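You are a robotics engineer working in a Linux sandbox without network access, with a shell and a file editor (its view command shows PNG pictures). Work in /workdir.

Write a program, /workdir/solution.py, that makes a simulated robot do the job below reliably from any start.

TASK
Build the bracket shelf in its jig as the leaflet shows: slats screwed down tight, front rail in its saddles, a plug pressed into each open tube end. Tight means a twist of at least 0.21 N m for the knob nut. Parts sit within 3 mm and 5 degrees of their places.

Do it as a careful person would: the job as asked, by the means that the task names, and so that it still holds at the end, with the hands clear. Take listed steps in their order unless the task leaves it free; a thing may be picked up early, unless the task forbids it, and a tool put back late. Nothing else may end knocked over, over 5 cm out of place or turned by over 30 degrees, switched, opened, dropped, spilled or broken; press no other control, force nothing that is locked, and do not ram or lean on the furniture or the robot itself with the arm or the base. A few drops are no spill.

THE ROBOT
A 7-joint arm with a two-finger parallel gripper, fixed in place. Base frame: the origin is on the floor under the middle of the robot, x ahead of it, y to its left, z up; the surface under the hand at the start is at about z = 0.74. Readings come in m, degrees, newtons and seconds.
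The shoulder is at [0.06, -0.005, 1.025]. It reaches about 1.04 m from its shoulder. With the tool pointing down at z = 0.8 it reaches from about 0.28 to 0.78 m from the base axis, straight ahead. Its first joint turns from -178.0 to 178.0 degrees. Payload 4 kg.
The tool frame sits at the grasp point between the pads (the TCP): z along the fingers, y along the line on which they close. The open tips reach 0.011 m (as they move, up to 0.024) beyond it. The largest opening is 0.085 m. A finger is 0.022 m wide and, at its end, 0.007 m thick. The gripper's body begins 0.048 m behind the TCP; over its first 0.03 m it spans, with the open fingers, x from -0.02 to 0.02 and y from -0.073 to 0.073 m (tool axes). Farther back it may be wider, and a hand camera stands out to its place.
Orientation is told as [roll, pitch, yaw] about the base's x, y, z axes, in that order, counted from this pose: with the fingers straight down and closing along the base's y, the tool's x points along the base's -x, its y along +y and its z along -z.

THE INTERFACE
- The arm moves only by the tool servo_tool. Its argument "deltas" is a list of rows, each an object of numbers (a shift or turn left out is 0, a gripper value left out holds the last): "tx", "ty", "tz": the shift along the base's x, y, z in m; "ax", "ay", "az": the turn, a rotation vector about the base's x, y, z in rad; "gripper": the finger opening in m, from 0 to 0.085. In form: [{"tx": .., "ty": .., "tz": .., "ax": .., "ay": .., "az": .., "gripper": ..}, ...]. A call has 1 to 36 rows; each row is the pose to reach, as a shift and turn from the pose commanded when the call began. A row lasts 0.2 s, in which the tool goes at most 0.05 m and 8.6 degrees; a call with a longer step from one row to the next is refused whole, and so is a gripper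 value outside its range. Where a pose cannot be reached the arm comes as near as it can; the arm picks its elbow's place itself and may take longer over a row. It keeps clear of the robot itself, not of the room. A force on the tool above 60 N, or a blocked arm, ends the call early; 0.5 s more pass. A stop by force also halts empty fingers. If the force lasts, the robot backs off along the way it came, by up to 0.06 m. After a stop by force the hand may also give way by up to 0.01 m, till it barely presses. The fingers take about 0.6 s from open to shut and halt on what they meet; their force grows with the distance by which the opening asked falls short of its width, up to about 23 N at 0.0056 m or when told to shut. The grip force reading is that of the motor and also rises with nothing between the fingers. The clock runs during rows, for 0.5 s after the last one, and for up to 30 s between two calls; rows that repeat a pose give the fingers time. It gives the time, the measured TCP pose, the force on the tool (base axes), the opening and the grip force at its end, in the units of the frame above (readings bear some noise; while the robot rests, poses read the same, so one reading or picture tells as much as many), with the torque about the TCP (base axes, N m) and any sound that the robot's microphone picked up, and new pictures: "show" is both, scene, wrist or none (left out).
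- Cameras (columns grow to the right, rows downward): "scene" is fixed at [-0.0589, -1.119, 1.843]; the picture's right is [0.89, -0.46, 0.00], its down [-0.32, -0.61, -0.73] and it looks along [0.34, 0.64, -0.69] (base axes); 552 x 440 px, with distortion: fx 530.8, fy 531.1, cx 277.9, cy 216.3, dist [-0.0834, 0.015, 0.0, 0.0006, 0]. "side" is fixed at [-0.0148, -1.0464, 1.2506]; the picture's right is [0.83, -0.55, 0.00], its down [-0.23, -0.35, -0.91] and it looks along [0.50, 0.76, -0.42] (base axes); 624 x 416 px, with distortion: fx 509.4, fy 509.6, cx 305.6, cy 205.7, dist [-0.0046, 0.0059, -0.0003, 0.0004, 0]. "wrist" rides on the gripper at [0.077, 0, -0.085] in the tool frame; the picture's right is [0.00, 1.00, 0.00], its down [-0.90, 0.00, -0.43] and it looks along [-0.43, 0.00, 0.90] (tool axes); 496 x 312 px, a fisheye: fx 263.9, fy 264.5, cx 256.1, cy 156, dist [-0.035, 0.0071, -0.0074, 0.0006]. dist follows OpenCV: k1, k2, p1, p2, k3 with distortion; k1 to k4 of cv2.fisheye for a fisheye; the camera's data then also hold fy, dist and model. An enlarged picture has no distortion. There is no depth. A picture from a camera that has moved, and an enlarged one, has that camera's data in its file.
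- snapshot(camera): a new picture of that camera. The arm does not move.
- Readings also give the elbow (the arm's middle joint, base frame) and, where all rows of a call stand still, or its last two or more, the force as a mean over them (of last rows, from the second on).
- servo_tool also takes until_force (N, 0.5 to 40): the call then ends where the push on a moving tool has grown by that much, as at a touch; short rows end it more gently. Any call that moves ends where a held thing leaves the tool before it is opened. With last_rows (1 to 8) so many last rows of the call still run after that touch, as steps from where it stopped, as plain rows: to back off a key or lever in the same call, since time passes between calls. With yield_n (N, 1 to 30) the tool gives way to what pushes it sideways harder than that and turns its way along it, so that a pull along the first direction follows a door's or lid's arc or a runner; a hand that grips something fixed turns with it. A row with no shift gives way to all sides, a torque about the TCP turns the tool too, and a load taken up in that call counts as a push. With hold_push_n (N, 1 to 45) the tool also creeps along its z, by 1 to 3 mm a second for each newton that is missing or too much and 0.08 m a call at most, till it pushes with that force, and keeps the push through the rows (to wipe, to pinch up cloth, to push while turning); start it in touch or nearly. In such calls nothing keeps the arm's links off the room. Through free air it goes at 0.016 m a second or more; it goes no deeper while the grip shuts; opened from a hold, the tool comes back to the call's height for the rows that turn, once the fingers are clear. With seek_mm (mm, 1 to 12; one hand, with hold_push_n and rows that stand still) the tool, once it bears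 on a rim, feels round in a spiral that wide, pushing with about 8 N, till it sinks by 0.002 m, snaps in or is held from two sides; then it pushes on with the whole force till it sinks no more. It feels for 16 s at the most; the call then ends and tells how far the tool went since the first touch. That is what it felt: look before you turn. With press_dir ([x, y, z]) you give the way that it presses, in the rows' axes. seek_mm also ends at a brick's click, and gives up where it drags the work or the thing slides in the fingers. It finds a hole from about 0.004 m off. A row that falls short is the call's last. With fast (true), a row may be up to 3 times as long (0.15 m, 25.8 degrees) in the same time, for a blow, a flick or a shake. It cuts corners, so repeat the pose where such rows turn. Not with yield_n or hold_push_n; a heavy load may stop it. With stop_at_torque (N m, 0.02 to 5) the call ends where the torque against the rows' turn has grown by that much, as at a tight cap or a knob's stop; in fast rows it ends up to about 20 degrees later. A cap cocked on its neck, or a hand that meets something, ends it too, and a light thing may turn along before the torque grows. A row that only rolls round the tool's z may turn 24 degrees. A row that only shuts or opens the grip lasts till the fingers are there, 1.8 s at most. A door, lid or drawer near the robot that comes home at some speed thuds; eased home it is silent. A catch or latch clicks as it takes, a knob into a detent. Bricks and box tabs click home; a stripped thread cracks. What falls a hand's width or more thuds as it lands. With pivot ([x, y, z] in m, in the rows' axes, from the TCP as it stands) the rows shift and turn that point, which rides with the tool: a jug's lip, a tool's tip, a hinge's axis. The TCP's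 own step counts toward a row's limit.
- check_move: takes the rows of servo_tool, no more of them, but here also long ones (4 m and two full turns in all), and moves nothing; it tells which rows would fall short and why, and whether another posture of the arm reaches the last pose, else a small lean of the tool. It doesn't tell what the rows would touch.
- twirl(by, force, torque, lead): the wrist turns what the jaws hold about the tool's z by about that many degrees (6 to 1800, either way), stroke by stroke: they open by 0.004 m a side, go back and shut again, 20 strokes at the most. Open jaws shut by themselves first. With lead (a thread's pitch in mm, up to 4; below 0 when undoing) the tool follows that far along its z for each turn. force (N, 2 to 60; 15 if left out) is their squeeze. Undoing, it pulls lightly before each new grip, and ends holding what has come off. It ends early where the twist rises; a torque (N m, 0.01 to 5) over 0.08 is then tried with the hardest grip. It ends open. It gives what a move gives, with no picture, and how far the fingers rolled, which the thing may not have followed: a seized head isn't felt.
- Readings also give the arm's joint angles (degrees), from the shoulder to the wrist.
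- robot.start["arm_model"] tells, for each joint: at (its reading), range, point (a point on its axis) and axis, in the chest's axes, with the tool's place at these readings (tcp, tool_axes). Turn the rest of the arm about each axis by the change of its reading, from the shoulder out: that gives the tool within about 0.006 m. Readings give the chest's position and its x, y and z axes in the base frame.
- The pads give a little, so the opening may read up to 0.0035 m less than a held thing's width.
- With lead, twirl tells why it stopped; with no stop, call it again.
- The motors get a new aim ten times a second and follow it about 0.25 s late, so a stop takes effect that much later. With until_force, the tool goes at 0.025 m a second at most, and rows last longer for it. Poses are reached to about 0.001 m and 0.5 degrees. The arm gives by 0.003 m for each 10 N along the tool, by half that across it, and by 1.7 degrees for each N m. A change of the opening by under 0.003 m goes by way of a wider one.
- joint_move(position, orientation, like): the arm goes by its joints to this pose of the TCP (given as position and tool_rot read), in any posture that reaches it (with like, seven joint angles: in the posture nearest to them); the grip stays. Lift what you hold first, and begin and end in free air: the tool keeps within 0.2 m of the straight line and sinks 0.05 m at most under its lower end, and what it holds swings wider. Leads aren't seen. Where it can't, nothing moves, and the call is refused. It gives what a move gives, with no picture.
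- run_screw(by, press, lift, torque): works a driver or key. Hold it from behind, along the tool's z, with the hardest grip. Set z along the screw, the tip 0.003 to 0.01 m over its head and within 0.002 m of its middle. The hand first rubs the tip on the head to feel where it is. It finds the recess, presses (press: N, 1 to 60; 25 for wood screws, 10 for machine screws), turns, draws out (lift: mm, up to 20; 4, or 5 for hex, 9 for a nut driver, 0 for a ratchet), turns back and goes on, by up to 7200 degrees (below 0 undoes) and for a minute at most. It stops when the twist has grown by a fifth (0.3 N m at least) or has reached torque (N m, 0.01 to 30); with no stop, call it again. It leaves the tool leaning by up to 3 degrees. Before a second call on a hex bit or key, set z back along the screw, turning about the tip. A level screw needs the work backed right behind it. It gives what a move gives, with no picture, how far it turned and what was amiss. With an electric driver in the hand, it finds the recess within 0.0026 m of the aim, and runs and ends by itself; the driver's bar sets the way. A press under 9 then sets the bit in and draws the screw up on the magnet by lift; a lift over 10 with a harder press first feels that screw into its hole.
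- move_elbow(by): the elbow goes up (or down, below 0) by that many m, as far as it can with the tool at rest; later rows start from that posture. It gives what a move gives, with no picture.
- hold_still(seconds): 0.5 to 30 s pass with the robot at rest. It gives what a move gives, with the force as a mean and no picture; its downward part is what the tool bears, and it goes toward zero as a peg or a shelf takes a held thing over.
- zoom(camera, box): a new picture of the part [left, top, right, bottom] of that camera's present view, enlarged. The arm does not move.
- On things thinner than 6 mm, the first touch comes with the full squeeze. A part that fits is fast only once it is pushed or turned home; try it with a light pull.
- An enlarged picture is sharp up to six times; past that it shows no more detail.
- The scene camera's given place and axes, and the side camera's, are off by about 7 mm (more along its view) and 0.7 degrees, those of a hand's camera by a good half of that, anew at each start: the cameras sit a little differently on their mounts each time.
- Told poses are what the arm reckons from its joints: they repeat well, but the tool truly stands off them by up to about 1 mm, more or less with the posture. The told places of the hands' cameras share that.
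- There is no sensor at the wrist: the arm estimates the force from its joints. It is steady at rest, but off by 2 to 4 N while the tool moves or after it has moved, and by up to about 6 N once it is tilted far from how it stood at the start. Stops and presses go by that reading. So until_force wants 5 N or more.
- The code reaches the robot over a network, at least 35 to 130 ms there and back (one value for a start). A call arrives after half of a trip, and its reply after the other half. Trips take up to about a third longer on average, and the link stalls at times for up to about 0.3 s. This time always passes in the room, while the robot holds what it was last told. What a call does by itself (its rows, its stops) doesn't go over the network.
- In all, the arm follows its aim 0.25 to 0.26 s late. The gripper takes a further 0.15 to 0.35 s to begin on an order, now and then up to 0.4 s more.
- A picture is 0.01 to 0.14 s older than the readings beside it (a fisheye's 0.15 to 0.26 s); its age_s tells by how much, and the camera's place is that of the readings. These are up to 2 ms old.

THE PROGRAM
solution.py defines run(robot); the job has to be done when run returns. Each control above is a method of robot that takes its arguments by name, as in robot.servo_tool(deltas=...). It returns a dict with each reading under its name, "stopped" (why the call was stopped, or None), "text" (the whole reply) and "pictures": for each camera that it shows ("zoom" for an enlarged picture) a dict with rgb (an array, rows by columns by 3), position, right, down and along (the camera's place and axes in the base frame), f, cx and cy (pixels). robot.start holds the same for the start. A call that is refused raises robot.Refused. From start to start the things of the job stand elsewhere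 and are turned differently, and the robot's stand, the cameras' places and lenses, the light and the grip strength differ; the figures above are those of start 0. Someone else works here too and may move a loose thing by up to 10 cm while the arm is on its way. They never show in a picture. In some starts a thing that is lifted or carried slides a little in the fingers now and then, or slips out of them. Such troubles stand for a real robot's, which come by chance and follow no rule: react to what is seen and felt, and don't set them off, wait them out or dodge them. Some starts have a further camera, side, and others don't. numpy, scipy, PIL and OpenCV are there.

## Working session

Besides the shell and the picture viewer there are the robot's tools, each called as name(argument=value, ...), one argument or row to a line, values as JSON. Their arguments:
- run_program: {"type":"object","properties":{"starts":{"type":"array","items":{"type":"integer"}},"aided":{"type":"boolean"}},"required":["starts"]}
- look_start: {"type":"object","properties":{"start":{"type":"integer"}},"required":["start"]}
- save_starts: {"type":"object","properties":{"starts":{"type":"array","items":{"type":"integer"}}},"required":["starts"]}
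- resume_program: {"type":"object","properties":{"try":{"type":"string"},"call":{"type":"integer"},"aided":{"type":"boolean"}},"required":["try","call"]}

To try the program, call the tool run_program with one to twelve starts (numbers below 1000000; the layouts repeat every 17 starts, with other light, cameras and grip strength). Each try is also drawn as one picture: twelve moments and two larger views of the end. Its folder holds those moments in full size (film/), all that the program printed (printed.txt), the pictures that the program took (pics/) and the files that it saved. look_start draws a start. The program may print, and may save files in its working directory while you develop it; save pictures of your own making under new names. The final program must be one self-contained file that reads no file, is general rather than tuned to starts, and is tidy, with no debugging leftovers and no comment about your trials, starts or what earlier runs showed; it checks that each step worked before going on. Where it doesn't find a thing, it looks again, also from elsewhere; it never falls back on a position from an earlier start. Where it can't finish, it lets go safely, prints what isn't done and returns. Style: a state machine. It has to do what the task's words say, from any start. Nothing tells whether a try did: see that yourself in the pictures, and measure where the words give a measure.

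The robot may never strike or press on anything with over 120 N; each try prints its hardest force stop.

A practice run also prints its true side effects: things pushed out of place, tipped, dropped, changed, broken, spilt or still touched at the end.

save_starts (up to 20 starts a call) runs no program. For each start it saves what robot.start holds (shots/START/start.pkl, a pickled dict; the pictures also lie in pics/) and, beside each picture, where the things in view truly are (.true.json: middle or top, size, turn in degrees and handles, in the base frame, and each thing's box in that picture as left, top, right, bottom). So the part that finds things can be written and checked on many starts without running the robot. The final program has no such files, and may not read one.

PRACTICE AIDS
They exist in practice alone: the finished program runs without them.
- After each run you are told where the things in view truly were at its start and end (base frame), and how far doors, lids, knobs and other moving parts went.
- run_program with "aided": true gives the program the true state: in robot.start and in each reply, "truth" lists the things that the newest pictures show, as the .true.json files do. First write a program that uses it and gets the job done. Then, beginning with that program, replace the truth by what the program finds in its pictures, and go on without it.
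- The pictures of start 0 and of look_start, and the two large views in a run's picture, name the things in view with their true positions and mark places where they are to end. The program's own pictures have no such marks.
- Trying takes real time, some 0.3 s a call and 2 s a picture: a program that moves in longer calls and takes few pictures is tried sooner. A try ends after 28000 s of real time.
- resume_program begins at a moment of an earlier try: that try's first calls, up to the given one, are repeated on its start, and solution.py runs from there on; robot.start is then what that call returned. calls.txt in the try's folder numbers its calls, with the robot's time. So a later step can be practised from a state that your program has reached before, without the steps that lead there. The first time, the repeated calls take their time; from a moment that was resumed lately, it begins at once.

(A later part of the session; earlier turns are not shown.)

```bash
cd /workdir; cat src/g_hand.py src/i_machine.py
```

```text
# ---------------------------------------------------------------- handling parts

def from_above(point, yaw, width):
    """A grasp straight down with the fingertips at a point and the camera towards yaw."""
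    return pose(point) @ turn("z", yaw) @ DOWN @ shift(z=-fingertip(width))


def over_floor(tool, balls):
    """Whether the hand stays above the floor of the frame that its pose is given in."""
    return slant(tool) < 70 and (apply(tool, balls[:, :3])[:, 2] - balls[:, 3]).min() > 0.5 * MM


class Grip:
    """A way to take a part.

    A grasp is a demerit and the pose of the tool in the part's frame. The hand comes with
    that opening, takes a last look from hover away, and shuts on that width.
    """

    def __init__(self, grasps, width, opening, hover):
        self.grasps, self.width, self.opening, self.hover = grasps, width, opening, hover


def pinch(frames, depths, width, opening, hover):
    """Closes along the y of one of some frames, from any side, with the fingertips one of some depths past its origin."""
    return Grip([(4 * i + 4 * j, frame @ turn("y", tilt) @ from_above((0, 0, -depth * MM), yaw, width))
                 for i, frame in enumerate(frames) for j, depth in enumerate(depths)
                 for tilt in range(0, 360, 15) for yaw in (0, 180)], width, opening, hover)


BRACKET_BY_SIDE = Grip([(abs(tilt) + yaw / 45, shift(-0.076, 0, 0.1875) @ turn("x", 90 * face) @ turn("y", tilt)
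                         @ from_above((0, 0, (abs(tilt) / 5.5 - 9.5) * MM), yaw, 0.025))
                        for yaw in (0, 180) for face in (1, -1) for tilt in (0, -15, 15, -30, 30)], 0.025, 0.045, 0.1)
BRACKET_BY_TOP = Grip([(0, from_above((-0.076, 0, 0.179), 0, 0.025))], 0.025, 0.06, 0.09)
SLAT_BY_EDGES = Grip([(2 * i + 6 * j, from_above((x, 0, z), 0, 0.055))
                      for i, x in enumerate((0.032, 0.05, 0.01)) for j, z in enumerate((0.003, 0.0075))], 0.055, 0.065, 0.08)
RAIL_BY_MIDDLE = Grip([(8 * i, from_above((x, 0, 0.008), 0, 0.025)) for i, x in enumerate((0, 0.03))], 0.025, 0.042, 0.1)
KNOB_BY_HEAD = Grip([(0, from_above((0, 0, 0.009), yaw, 0.029)) for yaw in (90, -90)], 0.029, 0.045, 0.06)
PLUG_BY_TOP = Grip([(0, from_above((0, 0, 0.002), 0, 0.025))], 0.025, 0.042, 0.05)
PLUG_ASLANT = Grip([(0, shift(-0.003, 0, 0.0105) @ turn("y", 50) @ from_above((0, 0, 0), 180, 0.025))], 0.025, 0.042, 0.05)
PLUG_BY_SIDE = Grip([(0, shift(-0.0095, 0, 0.0135) @ turn("y", 90) @ from_above((0, 0, 0), 180, 0.025))], 0.025, 0.042, 0.05)
PLUG_AGAINST_TUBE = Grip([(0, shift(0.0057, 0, -0.0048) @ turn("y", 70) @ from_above((0, 0, 0), yaw, 0.04)) for yaw in (90, -90)], 0.04, 0.052, 0.04)

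# The grip that a part is laid ready for, and the grips for one that lies awkwardly.
HANDY = {BRACKETS: BRACKET_BY_SIDE, SLATS: SLAT_BY_EDGES, RAILS: RAIL_BY_MIDDLE, KNOBS: KNOB_BY_HEAD, PLUGS: PLUG_BY_SIDE}
ANYHOW = {
    BRACKETS: [pinch([shift(x, 0, 0.1875) @ turn("x", roll) for x in (-0.076, -0.11, -0.036) for roll in (90, 0)]
                     + [shift(z=0.145) @ turn("z", spin) for spin in (90, 0)], (9, 4), 0.025, 0.045, 0.1)],
    SLATS: [pinch([shift(x, 0, 0.0075) for x in (0, 0.04, 0.075)], (4, 0), 0.055, 0.065, 0.08),
            pinch([shift(x, y, 0.0075) @ turn("x", 90) for x in (0, 0.04, 0.075) for y in (-0.015, 0.015)], (8,), 0.015, 0.032, 0.08)],
    RAILS: [pinch([shift(x, 0, 0.0125) @ turn("x", roll) for x in (0, 0.035, 0.07) for roll in (0, 90)], (8, 3), 0.025, 0.042, 0.1)],
    KNOBS: [pinch([shift(z=z) @ turn("z", spin) for z in (0.0155, 0.012) for spin in (90, 0)], (7, 2), 0.029, 0.04, 0.06)],
    PLUGS: [pinch([shift(z=z) for z in (0.0055, 0.0095, 0.0015)], (7, 3, 0), 0.025, 0.042, 0.05)],
}


class Hand:
    """Picks parts up, keeps an eye on them, and lets them go."""

    def __init__(self, finder):
        self.finder, self.bench, self.arm = finder, finder.bench, finder.arm
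        self.origin = None      # the place that the held part was taken from

    def choices(self, part, grip, goals=()):
        """Pairs of the part's place and a grasp on it that is clear of other things; first the handiest, here and at one of the goals."""
        bench, gap, options = self.bench, self.bench.planner.hand_gap, []
        wide, shut, floor = hand_balls(grip.opening), hand_balls(grip.width), inv(bench.jig.place)
        for place, (demerit, grasp) in itertools.product(spun(part.place, part.kind.symmetry), grip.grasps):
            tool = place @ grasp
            if over_floor(floor @ tool, shut) and over_floor(floor @ tool, wide):
                down = [tool @ shift(z=-back) for back in (grip.hover, 0.6 * grip.hover, 0.03, 0.015, 0)]
                up = [raised(tool, height) for height in (0, 0.025, 0.05)]
                room = min(gap(down, wide, bench.things(bench.top)).min(), gap(up, shut, bench.things(part, bench.top)).min())
                if room > 1.2 * MM:
                    options.append((demerit + 60 / (room / MM + 1) + (slant(tool) / 15) ** 2, [down[0], tool, up[-1]], place, grasp))
        costed = (((penalty + bench.cost(way, [[raised(goal @ grasp, 0.05), goal @ grasp] for goal in goals])), place, grasp)
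                  for penalty, way, place, grasp in sorted(options, key=lambda option: option[0]))
        reachable = itertools.islice((option for option in costed if np.isfinite(option[0])), 12)
        return [option[1:] for option in sorted(reachable, key=lambda option: option[0])]

    def pick(self, part, grip, goals=(), away=UP):
        """Takes a part that is to go to one of some places, after a last look at it; tells whether the grip can get at it."""
        arm, bench, name = self.arm, self.bench, part.kind.name
        for place, grasp in self.choices(part, grip, goals)[:4]:
            arm.open_to(grip.opening)
            tool = place @ grasp
            if bench.get_to([tool @ shift(z=-grip.hover), tool, raised(tool, 0.05)]):
                break
        else:
            return False
        part.place = place
        if not self.finder.confirm(part, [arm.look(part.corners)], 2.5):
            raise Setback(f"the {name} is no longer where it was seen")
        tool = part.place @ grasp
        arm.line(tool @ shift(z=-0.035))
        if arm.feel(tool, 10):
            raise Setback(f"the fingers met something beside the {name}")
        arm.open_to(0)
        if not -0.004 < arm.opening - grip.width < 0.003:
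            raise Setback(f"the fingers shut to {arm.opening / MM:.0f} mm on the {name}")
        self.origin = part.place
        bench.parts.remove(part)
        bench.fixtures += [Thing(POCKET, holder.place) for holder in bench.fixtures
                           if holder.shape is PEDESTAL and apart(holder.place, part.place)[0] < 0.01]
        arm.held, arm.grasp = part, grasp @ pose((inv(tool) @ arm.tool)[:3, 3] * [1, 0, 1])
        arm.line(pose(0.05 * away) @ arm.aim, step=0.012)
        return True

    def reach(self, places, grip):
        """Brings the open fingers round a seated part, which is at any of some places."""
        arm = self.arm
        ways = [[place @ grasp @ shift(z=-back) for back in (0.04, 0)] for place in places for demerit, grasp in grip.grasps if not demerit]
        way = min(ways, key=self.bench.cost)
        arm.open_to(grip.opening)
        self.bench.go(way)
        if arm.feel(way[-1], 10):
            raise Setback("the fingers met something")

    def carry(self, places, offset):
        """Brings the held part near the handiest of some places, the tool offset along its own axes; gives that place."""
        ways = [[place @ self.arm.grasp @ pose(offset), place @ self.arm.grasp] for place in places]
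        best = int(np.argmin([self.bench.cost(way) for way in ways]))
        self.bench.go(ways[best])
        return places[best]

    def check_grasp(self, view):
        """Corrects how the held part sits in the fingers, where it may have slid or pivoted."""
        arm, part = self.arm, self.arm.held
        expected, pads = arm.aim @ inv(arm.grasp), arm.aim @ shift(z=0.015)
        spin = 10 if part.kind is KNOBS else 1
        fits = [fit_edges([view], part.shape, expected, (1.5, 0.5, 0.4, 0.5, 1, spin), (3, 2, 1, 0.7), axes=pads)]
        if fits[0][1] < 0.65 or apart(fits[0][0], expected)[0] > 0.0013:
            fits += [fit_edges([view], part.shape, pads @ shift(z=sag) @ turn("y", pivot) @ inv(pads) @ expected,
                               (4, 0.5, 3, 0.5, 4, spin), (8, 5, 3, 2, 1, 0.7), axes=pads) for sag in (0, 0.005) for pivot in (0, -8, 8)]
        place, agreement, _ = max(fits, key=lambda result: result[1] + 0.08 * (result is fits[0]))
        if agreement < 0.4:
            raise Setback(f"the {part.kind.name} has shifted in the fingers")
        part.place, arm.grasp = place, inv(place) @ arm.aim

    def lower(self, place, above, force):
        """Sets the held part down from that far above a place; tells how far short of it the part has stopped."""
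        arm = self.arm
        goal = place @ arm.grasp
        arm.settle(raised(goal, above))
        arm.feel(raised(goal, -0.003), force, step=0.004)
        return arm.short_of(goal, -UP)

    def hand_over(self):
        """Counts the held part as lying where it now is."""
        arm = self.arm
        if arm.held:
            arm.held.place = arm.tool @ inv(arm.grasp)
            self.bench.parts.append(arm.held)
            arm.held = None

    def release(self, back=0.05):
        """Opens the fingers and draws them back."""
        arm = self.arm
        self.hand_over()
        arm.open_to(min(arm.opening + 0.016, 0.065))
        arm.line(arm.aim @ shift(z=-back), step=0.015)

    def free_place(self, rest):
        """Where the held part can lie on the bench the way rest says, handy for this grasp and for the next; or None."""
        arm, bench, kind = self.arm, self.bench, self.arm.held.kind
        balls, others = arm.balls(arm.opening + 0.02), bench.things(bench.top)
        next_grasp = min(HANDY[kind].grasps + [(40, arm.grasp)], key=lambda pair: pair[0] + slant(rest @ pair[1]))[1]
        best = np.inf, None
        for rank, places in enumerate(bench.free_places(kind, rest)):
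            if 2 * rank > best[0] - 10:
                break
            for place in places:
                way, onward = ([raised(tool, 0.05), tool, tool @ shift(z=-0.05)] for tool in (place @ arm.grasp, place @ next_grasp))
                if bench.planner.hand_gap(way + onward, balls, others).min() > 0.015:
                    best = min(best, (2 * rank + bench.cost(way, [onward]), place), key=lambda pair: pair[0])
        return best[1]

    def put_down(self, *to_come):
        """Lays the held part on the bench, clear of things to come and as handily as its grasp allows; or else where it was taken."""
        arm, part = self.arm, self.arm.held
        rests = [twin for rest in part.kind.rests for twin in spun(rest, part.kind.symmetry)
                 if over_floor(raised(twin @ arm.grasp, 0.003), hand_balls(arm.opening))]
        with self.bench.keeping_clear_of(*to_come):
            place = next((place for place in map(self.free_place, rests) if place is not None), self.origin)
        self.bench.go([raised(place @ arm.grasp, 0.05), place @ arm.grasp])
        self.lower(place, 0.025, 6)
        self.release()
        part.place = place

    def take_anyhow(self, part):
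        """Takes a part in whatever way lets it be laid down most handily; tells whether it can be got at."""
        for rest, grip in itertools.product(part.kind.rests, ANYHOW[part.kind]):
            balls = hand_balls(grip.width)
            grasps = [(demerit + (slant(rest @ grasp) / 15) ** 2, grasp) for demerit, grasp in grip.grasps if over_floor(rest @ grasp, balls)]
            if self.pick(part, Grip(grasps, grip.width, grip.opening, grip.hover)):
                return True
        return False

    def clear(self, away):
        """Gets the hand empty and into the open; what it holds is first drawn away in that direction."""
        arm = self.arm
        if arm.held:
            arm.feel(pose(0.04 * away) @ arm.aim, 15)
            self.put_down()
        elif arm.shut:
            arm.open_to(min(arm.opening + 0.016, 0.065))
        self.bench.withdraw()


# ---------------------------------------------------------------- the state machine

State = enum.Enum("State", "ORIENT PREPARE CHOOSE FETCH REARRANGE FIT SECURE CHECK RECOVER SEARCH INSPECT FINISH END")


class Job:
    """Each state is a method that gives the next state; a setback leads to RECOVER."""

    TRIES = 10      # for each step

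    def __init__(self, robot):
        self.arm = Arm(robot)
        self.bench = Bench(self.arm)
        self.finder = Finder(self.bench)
        self.hand = Hand(self.finder)
        self.steps = leaflet(self.hand)
        self.step, self.oriented = self.steps[0], False

    def run(self, state=State.ORIENT):
        while state is not State.END:
            try:
                state = getattr(self, state.name.lower())()
            except Setback as setback:
                print(f"{self.step.name}: {setback}")
                state = self.try_again(State.RECOVER if self.oriented else State.ORIENT)

    def try_again(self, state):
        self.step.tries += 1
        return state if self.step.tries < self.TRIES else State.FINISH

    def orient(self):
        """Finds the jig and everything on the bench; each new try looks from elsewhere."""
        arm, tries = self.arm, self.step.tries
        cameras = sorted(arm.robot.start["pictures"])
        camera = cameras[tries % len(cameras)]
        if tries:
            arm.line(shift(y=0.12 * (-1) ** tries) @ arm.aim)
        self.finder.spot_jig(arm.call("snapshot", camera=camera)["pictures"][camera])
        self.finder.survey()
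        self.oriented = True
        return State.SEARCH if any(map(self.bench.missing, LAID_OUT)) else State.PREPARE

    def prepare(self):
        """Before anything is built, moves the knobs that the shelf would hang over."""
        bench, hand = self.bench, self.hand
        if any(step.done for step in self.steps):
            return State.CHOOSE
        shelf = [Thing(step.kind.shape, step.seat) for step in self.steps]
        for knob in bench.loose(KNOBS):
            above = knob.middle + np.arange(0, 0.25, 0.01)[:, None] * UP
            if min(thing.distance(above).min() for thing in shelf) < 0.06 and (hand.pick(knob, KNOB_BY_HEAD) or hand.take_anyhow(knob)):
                hand.put_down(*shelf)
        return State.CHOOSE

    def choose(self):
        """Takes the first step that is not done, and a part for it."""
        self.step = step = next((step for step in self.steps if not step.done), self.steps[-1])
        if step.done:
            return State.INSPECT
        parts = self.bench.loose(step.kind)
        if not parts:
            raise Setback(f"no {step.kind.name} is in sight")
        step.part = min(parts, key=lambda part: (not step.at_seat(part.place), step.preference(part)))
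        step.caught &= step.at_seat(step.part.place)
        return State.SECURE if step.caught else State.FETCH

    def fetch(self):
        return State.FIT if self.step.fetch() else State.REARRANGE

    def rearrange(self):
        """Lays a part that cannot be taken as it lies so that it can."""
        part = self.step.part
        if not self.hand.take_anyhow(part):
            raise Setback(f"the {part.kind.name} cannot be reached")
        self.hand.put_down()
        return self.try_again(State.CHOOSE if self.finder.identify(part) else State.SEARCH)

    def fit(self):
        self.step.fit()
        return State.SECURE

    def secure(self):
        self.step.secure()
        return State.CHECK

    def check(self):
        step = self.step
        if not step.check():
            raise Setback(f"the {step.kind.name} is not seen at its place")
        step.done, step.part.loose = True, False
        return State.CHOOSE

    def recover(self):
        self.free_hand()
        return State.SEARCH

    def search(self):
        """Brings what is known of the bench up to date."""
        base = self.step.base
        if base and base.done:
            base.secure()
            if not base.check():
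                base.reopen()
        self.finder.search()
        return State.PREPARE

    def inspect(self):
        """Looks whether the rail, which nothing holds down, has stayed in its saddles."""
        if not self.step.base.check():
            raise Setback("the rail has left its saddles")
        return State.FINISH

    def finish(self):
        """Leaves the hand empty and clear of the work, and says what is not done."""
        arm = self.arm
        with contextlib.suppress(Setback):
            if self.oriented:
                self.free_hand()
        with contextlib.suppress(Setback):
            if arm.held:
                arm.feel(raised(arm.aim, -0.4), 6)
                self.hand.release()
        for step in self.steps:
            if not step.done:
                print(f"not done: {step.name}")
        return State.END

    def free_hand(self):
        arm = self.arm
        self.hand.clear(self.step.away(arm.tool @ inv(arm.grasp)) if arm.held else UP)


def run(robot):
    Job(robot).run()
```

```bash
cd /workdir; cat src/e_motion.py; cat dev/build.sh dev/full.py dev/dbg.py dev/stop.py dev/fast.py
```

```text
# ---------------------------------------------------------------- moving

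class Arm:
    """The robot's controls in terms of poses; keeps track of the pose commanded and of what is held."""

    def __init__(self, robot):
        self.robot, self.planner = robot, Planner(robot.start)
        self.reading = robot.start
        self.aim = self.tool
        self.held = self.grasp = None       # the thing in the fingers, and the tool's pose in its frame
        self.lens, self.mount_error = robot.start["pictures"]["wrist"], np.eye(4)
        self.camera_offsets, self.heard, self.shut = [], "", False

    @property
    def tool(self):
        turned = Rotation.from_euler("xyz", self.reading["tool_rot"], degrees=True).as_matrix()
        return pose(self.reading["position"], turned) @ LEVEL_READING

    @property
    def joints(self):
        return np.array(self.reading["joint angles"])

    @property
    def opening(self):
        return self.reading["gripper_width"]

    def balls(self, opening=None):
        """The balls that fill the hand and what it holds."""
        balls = hand_balls(self.opening if opening is None else opening)
        if self.held is None:
            return balls
        load = apply(inv(self.grasp), self.held.shape.points(0.025))
        return np.vstack([balls, np.c_[load, np.zeros(len(load))]])

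    def call(self, control, **arguments):
        try:
            reply = getattr(self.robot, control)(**arguments)
        except self.robot.Refused as refusal:
            raise Refusal(f"{control} was refused: {refusal}") from None
        if "position" in reply:
            self.reading = reply
        self.heard += " ".join(line for line in reply["text"].splitlines() if line.startswith("heard"))
        if self.held and (self.opening < 0.008 or "left the tool" in (reply.get("stopped") or "")):
            name, self.held, self.aim = self.held.kind.name, None, self.tool
            raise Setback(f"the {name} slipped out of the fingers")
        return reply

    def follow(self, poses, **options):
        """Sends poses as rows; tells whether the tool went all the way."""
        opening = options.pop("opening", None)
        for first in range(0, len(poses), 36):
            part = poses[first:first + 36]
            rows = [dict(zip(("tx", "ty", "tz", "ax", "ay", "az"),
                             np.r_[tool[:3, 3] - self.aim[:3, 3], rotation_between(self.aim, tool)].tolist()))
                    for tool in part]
            if opening is not None:
                rows = [dict(row, gripper=float(opening)) for row in rows]
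            reply = self.call("servo_tool", deltas=rows, **options)
            if reply["stopped"] or "short" in reply["text"]:
                self.aim = self.tool
                return False
            self.aim = part[-1]
        return True

    def line(self, goal, step=0.025, rest=0):
        """Goes straight to a pose through free air."""
        if not self.follow(between(self.aim, goal, step, 6) + [goal] * rest):
            raise Setback(f"a move ended early: {self.reading['stopped'] or 'out of reach'}")

    def settle(self, goal):
        """Goes to a pose and takes out what the arm falls short of it."""
        self.line(goal, step=0.01, rest=1)
        distance, angle = apart(self.tool, goal)
        if distance > MM or angle > 0.4:
            self.aim = self.tool
            self.line(goal, rest=1)

    def feel(self, goal, force, step=0.005):
        """Goes straight towards a pose until it meets that force; tells whether it did."""
        return not self.follow(between(self.aim, goal, step, 3), until_force=force)

    def short_of(self, goal, way):
        """How far the tool stands before a pose, along a direction."""
        return (goal[:3, 3] - self.tool[:3, 3]) @ way

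    def open_to(self, opening):
        self.shut = opening == 0
        self.follow([self.aim], opening=opening)

    def swing(self, tool, joints):
        """Goes by the joints to a pose and posture."""
        angles = Rotation.from_matrix((tool @ LEVEL_READING)[:3, :3]).as_euler("xyz", degrees=True)
        reply = self.call("joint_move", position=tool[:3, 3].tolist(), orientation=angles.tolist(), like=joints.tolist())
        self.aim = self.tool if reply["stopped"] else tool
        if reply["stopped"]:
            raise Setback(f"a journey ended early: {reply['stopped']}")

    def travel(self, goal, joints, things, risk):
        """Goes around the things to a pose and posture; tells whether there was a way."""
        for refusals in range(4):
            routes = self.planner.routes(self.joints, joints, self.balls(), things, risk if self.held else None)
            route = next(itertools.islice(routes, refusals, None), None)
            if route is None:
                break
            legs = [leg for start, end in zip([self.joints, *route], route)
                    for leg in np.linspace(start, end, int(np.abs(end - start).max() / 75) + 2)[1:]]
            with contextlib.suppress(Refusal):
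                for leg in legs:
                    self.swing(goal if leg is legs[-1] else self.planner.kinematics.forward(leg)[0][0], leg)
                return True
        return False

    def look(self, points=None):
        """A view from the hand: enlarged to take in some points, or else the whole picture."""
        self.follow([self.aim])
        if points is None:
            picture = self.call("snapshot", camera="wrist")["pictures"]["wrist"]
        else:
            whole = View(self.lens, self.tool @ MOUNT @ self.mount_error)
            pixels, size = whole.pixels(np.asarray(points)), np.array(whole.rgb.shape[1::-1])
            half = np.minimum(max(np.ptp(pixels, axis=0).max() / 2 + 8, 42), size / 2 - 1)
            middle = np.clip((pixels.min(axis=0) + pixels.max(axis=0)) / 2, half, size - half)
            box = np.r_[middle - half, middle + half].round().astype(int).tolist()
            picture = self.call("zoom", camera="wrist", box=box)["pictures"]["zoom"]
        camera = camera_place(picture)
        self.camera_offsets.append(camera[:3, 3] - (self.tool @ MOUNT)[:3, 3])
        camera = pose(-np.median(self.camera_offsets, axis=0)) @ camera
        self.aim = camera @ inv(MOUNT)
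        return View(picture, camera @ self.mount_error, Thing(hand_shape(self.opening + 2 * MM), self.aim))


def camera_place(picture):
    axes = np.array([picture["right"], picture["down"], picture["along"]]).T
    return pose(picture["position"], Rotation.from_matrix(axes).as_matrix())


def viewpoint(target, distance, yaw, lean=0.0):
    """The tool's pose that has the camera look at a point (in target's frame) from above, its top towards yaw."""
    return target @ turn("z", yaw) @ turn("y", lean) @ shift(z=distance) @ turn("z", -90) @ DOWN @ inv(MOUNT)


#!/bin/sh
cd /workdir; cat src/[a-z]_*.py > solution.py
for f in "$@"; do cat dev/$f >> solution.py; done
python3 -c "import ast;ast.parse(open('/workdir/solution.py').read())" && wc -l solution.py

_choose=Job.choose; _recover=Job.recover
NS=[0]
def _c(self):
    k=sum(s.done for s in self.steps); NS[0]+=1; snap(self,f'{k}c{NCALL[0]}'); save(); log('== next',k,'cpu',round(time.process_time()),'wall',round(time.time()-T0)); return _choose(self)
def _r(self):
    print('  (call',NCALL[0],'t',self.arm.reading['t'],')'); log('== RECOVER')
    snap(self,f'r{NCALL[0]}'); save()
    peek(self.arm,'s',self.bench.jig.middle,150,'scene')
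    if STOP[0] or self.step.tries>MAXT[0]: return State.FINISH
    return _recover(self)
Job.choose=_c; Job.recover=_r
_pd=Hand.put_down
def _p(s,*a):
    p=s.arm.held; o=s.origin; J=inv(s.bench.jig.place); sl=slant(o@s.arm.grasp); _pd(s,*a)
    (log if p.kind is PLUGS and sl>45 else print)('  put',p.kind.name,xyh(J@o)[:3].round(),'->',xyh(J@p.place)[:3].round(),'slant',round(sl),'call',NCALL[0])
Hand.put_down=_p
T0=time.time(); STOP=[False]; MAXT=[3]
def run(robot):
    try:
        if 'STATE' in globals(): restore(robot).run(State[BEGIN])
        else: Job(robot).run()
    finally:
        save(); print('end: calls',NCALL[0],'cpu',round(time.process_time()),'wall',round(time.time()-T0))

import pickle, time
np.set_printoptions(precision=4, suppress=True, linewidth=170)
SHOTS = []
LOG=open('log.txt','a',buffering=1)
def log(*a): print(*a,file=LOG)
def xyh(T): return np.r_[T[:3,3]*1000, heading(T)].round(2)
def six(T): return np.r_[T[:3,3]*1000, np.degrees(Rotation.from_matrix(T[:3,:3]).as_rotvec())].round(2)
def tail(r): return ' | '.join(l[:200] for l in r['text'].split('\n') if l.strip() and (':' not in l[:16] or any(k in l for k in ('stop','press','sound','heard'))) and not l.startswith('joints allow'))
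_look = Arm.look
def _rec(self, *a, **k):
    v = _look(self, *a, **k)
    SHOTS.append(dict(name=f"{len(SHOTS)}", rgb=v.picture['rgb'], f=v.picture['f'], picture={k_:x for k_,x in v.picture.items()}, camera=v.camera.copy(), mount=self.mount_error.copy(), tool=self.aim.copy(), opening=self.opening, t=self.reading['t'], call=NCALL[0]))
    return v
Arm.look = _rec
_call = Arm.call
NCALL=[0]
VERBOSE=[True]
def _logged(self, control, **k):
    r = _call(self, control, **k); NCALL[0]+=1
    if VERBOSE[0] and 'position' in r:
        opts={a:b for a,b in k.items() if a not in('deltas','position','orientation','like')}
        log(f"  [{NCALL[0]}] {control[:5]} {len(k.get('deltas',[])) or ''} {opts or ''} t={r['t']} p={np.round(np.array(r['position'])*1000,1).tolist()} F={r['ft_force']} w={r['gripper_width']*1000:.1f}".replace(', ',' '), tail(r))
    return r
Arm.call = _logged
def save(): pickle.dump(SHOTS, open('shots.pkl','wb'))
SCENE_CAMS={}
def peek(arm, name, pt, half=40, cam='side'):
    if cam not in SCENE_CAMS: SCENE_CAMS[cam]=arm.robot.snapshot(camera=cam)['pictures'][cam]; NCALL[0]+=1
    p=SCENE_CAMS[cam]; u=View(p,camera_place(p)).pixels(np.array([pt]))[0]
    u=np.clip(u,[half,half*0.7],np.array(p['rgb'].shape[1::-1])-[half,half*0.7])
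    z=arm.robot.zoom(camera=cam,box=[int(u[0]-half),int(u[1]-half*0.7),int(u[0]+half),int(u[1]+half*0.7)])['pictures']['zoom']; NCALL[0]+=1
    SHOTS.append(dict(name=f"{len(SHOTS)}{name}", rgb=z['rgb'], f=z['f'], picture=z, camera=camera_place(z), call=NCALL[0]))
import io, base64, zlib
def _names():
    return {id(v):k for k,v in globals().items() if isinstance(v,(type,Shape,Kind,Grip)) or callable(v) and getattr(v,'__globals__',None) is globals()}
def snap(job,name):
    names=_names(); robot=job.arm.robot
    class P(pickle.Pickler):
        def persistent_id(s,o):
            return 'ROBOT' if o is robot else names.get(id(o))
    f=io.BytesIO(); job.arm.reading={k:v for k,v in job.arm.reading.items() if k!='pictures'}
    job.arm.lens=dict(job.arm.lens,rgb=job.arm.lens['rgb']*0); P(f).dump((job,NCALL[0]))
    open(f'state_{name}.pkl','wb').write(f.getvalue()); log('STATE',name,'call',NCALL[0],'t',job.arm.reading['t'])
def restore(robot):
    class U(pickle.Unpickler):
        def persistent_load(s,k): return robot if k=='ROBOT' else globals()[k]
    jobs=[U(io.BytesIO(zlib.decompress(base64.b64decode(s)))).load() for s in STATE]
    job,NCALL[0]=min(jobs,key=lambda j:abs(j[0].arm.reading['t']-robot.start.get('t',0))+100*norm(np.array(j[0].arm.reading['position'])-robot.start.get('position',0)))
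    return job
_fit=fit_edges
def fit_edges(views,shape,place,doubt,*a,**k):
    r=_fit(views,shape,place,doubt,*a,**k)
    if VERBOSE[0] and len(views)==1:
        ax=k.get('axes'); ax=place if ax is None else ax
        log('  fit',_names().get(id(shape)),six(inv(ax)@r[0]@inv(place)@ax),round(r[1],2))
        if SHOTS: SHOTS[-1].setdefault('fits',[]).append((_names().get(id(shape)),r[0],place))
    return r
_offset=Step.offset
def _j(self,views,*a):
    r=_offset(self,views,*a); log('  offset',self.name,(r*1000).round(1)); return r
Step.offset=_j
_share=Finder.colour_share
def _s(self,part,views):
    r=_share(self,part,views); log('  share',part.kind.name,len(views),round(r,2)); return r
Finder.colour_share=_s
_ident=Finder.identify
def _i(self,part):
    a=part.middle; n=len(SHOTS); r=_ident(self,part); log('  IDENTIFY',part.kind.name,r,'from',(a*1000).round(),'to',(part.middle*1000).round(),'up',part.place[2,:3].round(2),'shots',n,len(SHOTS))
    for s in SHOTS[n:]: s.setdefault('fits',[]).append((_names().get(id(part.shape)),part.place,None))
    return r
Finder.identify=_i
STOP[0]=True

def _sec(self): self.hand.release(back=0.04)
ScrewKnob.secure=_sec
ScrewKnob.check=lambda self: True
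```

```bash
cd /workdir; cat src/f_bench.py
```

```text
# ---------------------------------------------------------------- the bench and what lies on it

TABLE = shift(z=0.74)


def blue(tint):
    return ramp(-tint[..., 1] - tint[..., 2], -0.2, 0.5)


# The cues below take tints that are counted from the bench top's.

def steel(tint):
    warmth = tint[..., 1] + tint[..., 2]
    return np.minimum(ramp(warmth, -0.1, -0.3), ramp(warmth, -0.85, -0.6))


def pine(tint):
    return ramp(tint[..., 2], 0.04, 0.13)


def red(tint):
    return ramp(tint[..., 1], 0.2, 0.5)


def black(tint):
    glossy = np.minimum(ramp(tint[..., 0], 0.3, -0.4), steel(tint - 0.05))
    return np.maximum(glossy, np.minimum(ramp(tint[..., 0], -1.1, -1.4), ramp(tint[..., 1] + tint[..., 2], -0.7, -0.5)))


def paper(tint):
    return np.minimum(ramp(tint[..., 1] + tint[..., 2], -0.05, -0.2), ramp(tint[..., 0], -0.4, -0.1))


LOOKALIKES = {BRACKET, RAIL, PLUG, POCKET, LEAFLET}, {SLAT}, {KNOB}


class Kind:
    """A kind of part: its shape, its looks, and the ways it can be laid on the bench, the handiest first.

    The shape is the same in symmetry turns about its z, and in rolls turns about its length.
    """

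    def __init__(self, name, count, shape, cue, tone, rests, symmetry=1, rolls=1):
        self.name, self.count, self.shape, self.cue, self.tone = name, count, shape, cue, np.array(tone)
        self.rests, self.symmetry, self.rolls = rests, symmetry, rolls
        self.small = np.ptp(shape.corners, axis=0).max() < 0.05
        self.core = shape.core(0.0015 if self.small else 0.004)

    def righted(self, place):
        """The same place, told with the most upright of the part's like sides on top."""
        middle = self.shape.corners.mean(axis=0)
        return max((place @ about(middle, turn("x", 360 * k / self.rolls)) for k in range(self.rolls)), key=lambda twin: twin[2, 2])


PLUG_IN_HOLDER = shift(z=0.020)
PLUG_LYING = shift(z=0.0122) @ turn("y", -77.5)

BRACKETS = Kind("bracket", 2, BRACKET, steel, WARMER, [shift(0.11, 0.11 * face, 0.0125) @ turn("x", 90 * face) for face in (-1, 1)])
SLATS = Kind("slat", 2, SLAT, pine, (0, -0.2, -0.9), [np.eye(4), shift(z=0.0225) @ turn("x", 55)], symmetry=2, rolls=2)
RAILS = Kind("rail", 1, RAIL, steel, WARMER, [np.eye(4)], symmetry=2, rolls=4)
KNOBS = Kind("knob", 4, KNOB, red, LESS_RED, [np.eye(4), shift(z=0.010) @ turn("y", -77), shift(z=0.0145) @ turn("y", -95)], symmetry=5)
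PLUGS = Kind("plug", 6, PLUG, black, (0.6, 0.55, 0.55), [PLUG_LYING, shift(z=0.0125) @ turn("y", -90), shift(z=0.014)], symmetry=4)

# How the parts are laid out for the job, and the turns in which they are sought.
LAID_OUT = {BRACKETS: (BRACKETS.rests, range(0, 360, 3)), SLATS: (SLATS.rests[:1], range(0, 180, 2)), RAILS: (RAILS.rests, range(0, 180, 2)),
            KNOBS: (KNOBS.rests[:1], [0]), PLUGS: ([PLUG_IN_HOLDER], range(0, 90, 10))}

# Where the camera looks on a tour: a point in the jig's frame, from how far, and the yaws and leans to choose from.
TOUR = (((-0.075, 0, 0.08), 0.36, (180,), (20, 30)), ((-0.10, -0.42, 0), 0.40, (-135, -90, -45), (0, 12)),
        ((-0.06, -0.20, 0), 0.40, (-135, -90, -45), (0, 12)), ((-0.075, 0, 0.08), 0.32, (-110, -90), (15, 25)),
        ((-0.24, -0.05, 0), 0.40, (-90, -45, 0), (0, 12)), ((-0.075, 0, 0.08), 0.34, (-20, 0, 20), (-20, -10, 0)),
        ((-0.12, 0.42, 0), 0.40, (-45, 0, 45), (0, 12)), ((-0.10, 0.22, 0), 0.40, (0, 45), (0, 12)),
        ((-0.075, 0, 0.08), 0.32, (45, 65), (15, 25)))
WIDER_TOUR = (((0.2, 0.42, 0), 0.45, (0, 30, 60), (-10, -20, -30)), ((0.2, 0.15, 0), 0.45, (-30, 0, 30), (-10, -20, -30)),
              ((-0.06, 0, 0.03), 0.5, (-90, -110, -70), (-42, -35)), ((-0.075, 0, 0.1), 0.48, (-45, 0, 45), (0, 10, -10)),
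              ((-0.08, 0, 0.03), 0.42, (-30, 30, -45, 45), (-40, -30)), ((-0.06, 0, 0.03), 0.5, (90, 110, 70), (-42, -35)),
              ((0.1, -0.45, 0), 0.48, (-60, -30, 0), (-10, -20, -30)))


class Part(Thing):
    """A part of the shelf; it is loose until it has been built in."""

    def __init__(self, kind, place):
        super().__init__(kind.shape, place)
        self.kind, self.loose = kind, True

    @property
    def upright(self):
        return self.place[2, 2] > 0.95


class Bench:
    """Knows where things are, and takes the hand about among them."""

    def __init__(self, arm):
        self.arm, self.planner = arm, arm.planner
        self.jig, self.top, self.walls = (Thing(shape, np.eye(4)) for shape in (JIG, BENCH, WALLS))
        self.fixtures, self.parts = [self.jig, self.top, self.walls], []

    def place_jig(self, place):
        self.jig.place = self.top.place = self.walls.place = place

    def things(self, *left_out):
        return [thing for thing in self.fixtures + self.parts if thing not in left_out]

    def standing(self, *left_out):
        """What rises far enough from the bench to hide things."""
        return [thing for thing in self.things(self.top, self.walls, *left_out)
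                if thing.corners[:, 2].max() > self.jig.place[2, 3] + 0.06]

    def loose(self, kind):
        return [part for part in self.parts if part.kind is kind and part.loose]

    def missing(self, kind):
        return kind.count - sum(part.kind is kind for part in self.parts)

    def risk(self, points):
        """How bad a fall from some points would be: the higher and the nearer to an open edge of the bench, the worse."""
        x, y, z = apply(inv(self.jig.place), points).T
        return z + 4 * np.clip(0.05 + 0.3 * z - np.minimum(x - BENCH_AREA[0], y - BENCH_AREA[2]), 0, None)

    def free_places(self, kind, rest):
        """For spots on the bench top, the nearest to the hand first, the turns in which a part has room to rest there."""
        x0, x1, y0, y1 = BENCH_AREA
        room, others = 0.055 if kind.small else 0.025, self.things(self.top)
        spots = [self.jig.place @ shift(x, y) for x in np.arange(x0, x1, 0.04) for y in np.arange(y0, y1, 0.04)]
        turns = np.array([turned @ rest for turned in spun(np.eye(4), 8)])
        points = np.array([apply(turned, kind.shape.points(0.025)) for turned in turns])
        for spot in sorted(spots, key=lambda spot: apart(spot, self.arm.aim)[0]):
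            x, y, _ = (points + (inv(self.jig.place) @ spot)[:3, 3]).T
            inside = np.min([x - x0, x1 - x, y - y0, y1 - y], axis=(0, 1)) > room
            if inside.any() and self.planner.gaps(spot[None, None, :3, 3], 0, others) > room:
                free = inside & (self.planner.gaps(apply(spot, points), 0, others) > room)
                if free.any():
                    yield spot @ turns[free]

    def cost(self, tools, onward=()):
        """How awkward it is for the arm to follow some poses and then the handiest of some onward ways."""
        balls, things = self.arm.balls(), self.things()
        cost, joints = self.planner.posture(tools, self.arm.joints, balls, things)
        if joints is None or not onward:
            return cost
        return cost + min(self.planner.posture(way, joints, balls, things)[0] for way in onward)

    def ways_out(self, tool):
        """Straight ways from a pose into the open, the best first."""
        balls, things = self.arm.balls(), self.things()
        back = -tool[:3, 2]
        ways = [UP, back, back * (1, 1, 0) + 0.05 * UP] + [frame[:3, 0] + 0.1 * UP for frame in spun(self.jig.place, 8)]
        options = []
        for way in ways:
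            line = [pose(length * way / norm(way)) @ tool for length in np.arange(0, 0.25, 0.01)]
            gaps = self.planner.hand_gap(line, balls, things)
            options += [(gaps[end] - gaps[0] - 0.001 * end, line[:end + 1:2]) for end in (4, 8, 12, 18, 24)
                        if gaps[:end].min() > min(gaps[0] - MM, 0.008)]
        return [line for gain, line in sorted(options, key=lambda option: -option[0]) if gain > 0]

    def withdraw(self):
        """Takes the hand straight out into the open, if it is not there."""
        arm = self.arm
        for line in self.ways_out(arm.aim):
            if self.planner.can_follow(arm.joints, line, arm.balls(), self.things()):
                return arm.line(line[-1], step=0.015)

    def get_to(self, tools):
        """Takes the tool to the first of some poses, in a posture from which it can follow the rest; tells whether there was a way."""
        arm, things = self.arm, self.things()

        def posture(poses):
            return self.planner.posture(poses, arm.joints, arm.balls(), things)[1]

        joints = posture(tools)
        if joints is None or arm.travel(tools[0], joints, things, self.risk):
            return joints is not None
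        self.withdraw()
        entries = ((line[-1], posture([*line[::-1], *tools])) for line in [*self.ways_out(tools[0]), tools[:1]])
        for entry, joints in itertools.islice((pair for pair in entries if pair[1] is not None), 3):
            if arm.travel(entry, joints, things, self.risk):
                arm.line(tools[0], step=0.015)
                return True
        return False

    def go(self, tools):
        if not self.get_to(tools):
            raise Setback("there is no free way for the arm")

    def look_from(self, tools, points=None):
        """A view from the handiest of some poses, or None if none can be reached."""
        gaps = self.planner.hand_gap(tools, self.arm.balls(), self.things())
        costs = np.array([self.cost([tool]) if gap > 0.025 else np.inf for tool, gap in zip(tools, gaps)])
        costs += [(slant(tool) / 15) ** 2 for tool in tools]
        for index in np.argsort(costs)[:2]:
            if np.isfinite(costs[index]) and self.get_to([tools[index]]):
                return self.arm.look(points)
        return None

    @contextlib.contextmanager
    def keeping_clear_of(self, *things):
        self.fixtures += things
        try:
            yield
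        finally:
            self.fixtures = [thing for thing in self.fixtures if thing not in things]

    def tour(self, stops):
        """Views from well above anything that may lie on the bench."""
        self.arm.open_to(0.085)
        with self.keeping_clear_of(Thing(UNSEEN, self.jig.place)):
            views = [self.look_from([viewpoint(self.jig.place @ pose(point), distance, yaw, lean) for yaw in yaws for lean in leans])
                     for point, distance, yaws, leans in stops]
        return [view for view in views if view]

    def close_ups(self, part, count=3):
        """Enlarged views of a part from directions well apart, with as little in the way as may be."""
        middle, core, others = part.middle, apply(part.place, part.kind.core), self.things(part)
        frame = pose(middle, self.jig.place[:3, :3])
        around = np.vstack([part.corners + step for step in (-0.015, 0.015)])
        tools = [viewpoint(frame, distance, yaw, lean) for distance in ((0.2, 0.28, 0.4) if part.kind.small else (0.3, 0.38))
                 for yaw in range(0, 360, 30) for lean in (25, 0, -25, -45)]
        eyes = np.array([(tool @ MOUNT)[:3, 3] for tool in tools])
        open_view = np.array([np.mean(~np.any([other.hides(core, eye) for other in others], axis=0)) for eye in eyes])
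        distances = norm(eyes - middle, axis=1)
        directions, merit, views = (eyes - middle) / distances[:, None], open_view - distances, []
        while len(views) < count and merit.max() > -0.1:
            best = np.flatnonzero(merit > merit.max() - 0.15)
            view = self.look_from([tools[index] for index in best], around)
            if view is None:
                merit[best] = -1
            else:
                views.append(view)
                way = view.camera[:3, 3] - middle
                merit -= 2 * np.clip(directions @ way / norm(way) - 0.6, 0, None)
        return views


class Finder:
    """Finds the jig and the parts in the hand camera's views, and enters them on the bench."""

    def __init__(self, bench):
        self.bench, self.arm = bench, bench.arm
        self.wood = None    # the bench top's tint

    def spot_jig(self, picture):
        """Finds about where the jig stands from a picture of the whole scene."""
        view = View(picture, camera_place(picture))
        found = Plan([view], TABLE, (0, 1.0, -0.9, 0.6), 0.011, 0.006).search(blue, JIG, np.eye(4), range(0, 360, 5), band=0.015)
        if not found:
            raise Setback("the jig is not in sight")
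        turned = [found[0][1] @ about((-0.078, 0, 0), turn("z", angle)) for angle in (0, 90, 180, 270)]
        self.bench.place_jig(max((cover(view, blue(tints(view.rgb)), JIG, place) for place in turned), key=lambda pair: pair[0])[1])

    def calibrate(self, views):
        """Finds the jig exactly, and how the hand camera sits: the jig tells its turn, the fingers its shift."""
        place = cover(views[0], blue(tints(views[0].rgb)), JIG, self.bench.jig.place)[1]
        place, agreement, error = fit_edges(views, JIG, place, (10, 10, 1, 0, 0, 2), (15, 10, 6, 4, 2), WARMER,
                                            mount_doubt=(4, 4, 5, 0.5, 0.5, 0.5))
        for _ in range(3):
            fingers = [View(view.picture, MOUNT @ self.arm.mount_error @ error) for view in views]
            shifted = fit_edges(fingers, pad_edges(self.arm.opening), np.eye(4), np.zeros(6), (2, 1, 0.7), BRIGHTER,
                                mount_doubt=(2, 2, 2, 0, 0, 0))[2]
            for view in views:
                view.camera = view.camera @ shifted
            place, agreement, turned = fit_edges(views, JIG, place, (3, 3, 3, 0.1, 0.1, 1), (3, 1.5, 1.5), WARMER,
                                                 mount_doubt=(0, 0, 0, 0.5, 0.5, 0.5))
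            error = error @ shifted @ turned
        if agreement < 0.5:
            raise Setback("the jig is not where the fixed camera shows it")
        self.bench.place_jig(place)
        self.arm.mount_error = self.arm.mount_error @ error

    def find_leaflet(self, views):
        jig = self.bench.jig
        plan = Plan(views, jig.place, BENCH_AREA, 0, 0.004, [jig])
        self.wood = np.median(plan.tints[plan.seen], axis=0)
        feet = plan.search(lambda tint: paper(tint - self.wood), LEAFLET_FOOT, np.eye(4), range(-30, 31, 2), band=0.012)
        fits = [fit_edges(views, LEAFLET, foot @ LEAFLET_LEAN, (10, 10, 0, 0, 2, 3), (20, 10, 5, 3), things=[jig], axes=foot)
                for _, foot in feet[:5]]
        place, agreement, _ = max(fits, key=lambda result: result[1], default=(None, 0, None))
        if agreement > 0.45:
            self.bench.fixtures.append(Thing(LEAFLET, place))

    def evidence(self, view, part):
        """What each pixel says for or against a part being there; steel mirrors its surroundings, so little speaks against it."""
        bench, cue = self.bench, part.kind.cue
        group = next(group for group in LOOKALIKES if part.shape in group)
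        explained = view.silhouette([thing for thing in bench.things(part) if thing.shape in group], margin=1)
        evidence = cue(tints(view.rgb) - self.wood)
        return np.where(evidence < 0, 0.7 if cue is steel else 2, view.silhouette([bench.top]) & ~explained) * evidence

    def colour_share(self, part, views):
        """How much of a part shows its colour in the views, as far as it is in sight."""
        core, others = apply(part.place, part.kind.core), self.bench.things(part, self.bench.top)
        cues = np.concatenate([map_coordinates(part.kind.cue(tints(view.rgb) - self.wood), view.pixels(core).T[::-1], order=0)
                               [view.shows(core, others)] for view in views])
        return np.mean(cues > 0) if len(cues) else 0.0

    def confirm(self, part, views, doubt=3.0):
        """Tells whether a part at rest is seen near its known place, and if so corrects that."""
        bench = self.bench
        views = sorted(views, key=lambda view: norm(view.camera[:3, 3] - part.middle))[:3]
        spin = 30 if part.kind is KNOBS else 4
        on_bench = part.corners[:, 2].max() < bench.jig.place[2, 3] + 0.04
        tilt, tone = (0, part.kind.tone) if on_bench else (2, np.zeros(3))
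        place, agreement, _ = fit_edges(views, part.shape, part.place, (doubt, doubt, 0.7, tilt, tilt, spin), (2 * doubt, doubt, 2, 1.2, 1),
                                        tone, bench.standing(part), axes=pose(part.middle, bench.jig.place[:3, :3]))
        known, part.place = part.place, place
        if agreement < 0.35 or self.colour_share(part, views) < 0.4:
            part.place = known
        return part.place is place

    def find_laid_out(self, views):
        """Enters the parts that lie the way they are laid out for the job."""
        bench = self.bench
        plan = Plan(views, bench.jig.place, BENCH_AREA, 0.02, 0.003, bench.standing())
        for kind, (rests, turns) in LAID_OUT.items():
            found = [pair for rest in rests for pair in plan.search(lambda tint: kind.cue(tint - self.wood), kind.shape, rest, turns)]
            for score, place in sorted(found, key=lambda pair: -pair[0]):
                if not bench.missing(kind) or score < 0.45:
                    break
                part, points = Part(kind, place), apply(place, kind.shape.points(0.008))
                overlap = max((np.mean(other.distance(points) < 0.002) for other in bench.parts), default=0)
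                if overlap < 0.15 and self.confirm(part, views, 4.0):
                    bench.parts.append(part)
        bench.fixtures += [Thing(PEDESTAL, plug.place) for plug in bench.loose(PLUGS)]

    def survey(self):
        """The first look over the bench."""
        views = self.bench.tour(TOUR)
        if len(views) < 4:
            raise Setback("the bench cannot be looked over")
        self.calibrate(views)
        self.find_leaflet(views)
        self.find_laid_out(views)

    def hull(self, part, views, frame, low, high, cell):
        bench = self.bench
        return Hull(views, [self.evidence(view, part) for view in views], frame, low, high, cell, bench.things(part, bench.top, bench.walls))

    def identify(self, part):
        """Looks closely round the known place of a part; tells whether it is there, however it lies, and if so corrects its place."""
        bench, kind = self.bench, part.kind
        views = bench.close_ups(part)
        if len(views) < 2:
            return False
        corners, margin = apply(inv(bench.jig.place), part.corners), 0.02 if kind.small else 0.05
        hull = self.hull(part, views, bench.jig.place, np.maximum(corners.min(axis=0) - margin, (-1, -1, 0)), corners.max(axis=0) + margin,
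                         0.0012 if kind.small else 0.004)
        results, others = [], bench.things(part, bench.top)
        for score, place in hull.search(kind.core, 12):
            place, agreement, _ = fit_edges(views, part.shape, place, (3, 3, 3, 8, 8, 8), (4, 3, 2, 1.5, 1) if kind.small else (10, 7, 5, 3, 2, 1.5),
                                            kind.tone, others, axes=pose(Thing(part.shape, place).middle))
            results.append((agreement + hull.score(kind.core, place), agreement, place))
        _, agreement, place = max(results, key=lambda result: result[0])
        part.place = kind.righted(place)
        return agreement > 0.35 and self.colour_share(part, views) > (0.8 if kind.small else 0.4)

    def hunt(self, kind, views):
        """Enters the missing parts of a kind, wherever and however they have come to lie."""
        bench = self.bench
        hull = self.hull(Part(kind, np.eye(4)), views, bench.jig.place, *BENCH_SPACE, 0.007)
        for _ in range(6):
            score, place = hull.search(kind.core, 1)[0]
            if not bench.missing(kind) or score < 0.05:
                break
            part = Part(kind, place)
            hull.clear(part)
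            bench.parts.append(part)
            seen = False
            try:
                seen = self.identify(part)
            finally:
                if not seen:
                    bench.parts.remove(part)

    def search(self):
        """Looks over the bench anew: forgets the loose parts that have gone, and finds the missing ones."""
        bench = self.bench
        views = bench.tour(TOUR + WIDER_TOUR)
        if not any(thing.shape is LEAFLET for thing in bench.fixtures):
            self.find_leaflet(views)
        bench.parts = [part for part in bench.parts if not part.loose or self.confirm(part, views) or self.identify(part)]
        for kind in filter(bench.missing, LAID_OUT):
            self.hunt(kind, views)
```

```bash
cd /workdir; cp -r src old/src_5; dev/build.sh dbg.py full.py
```

```text
2090 solution.py
```

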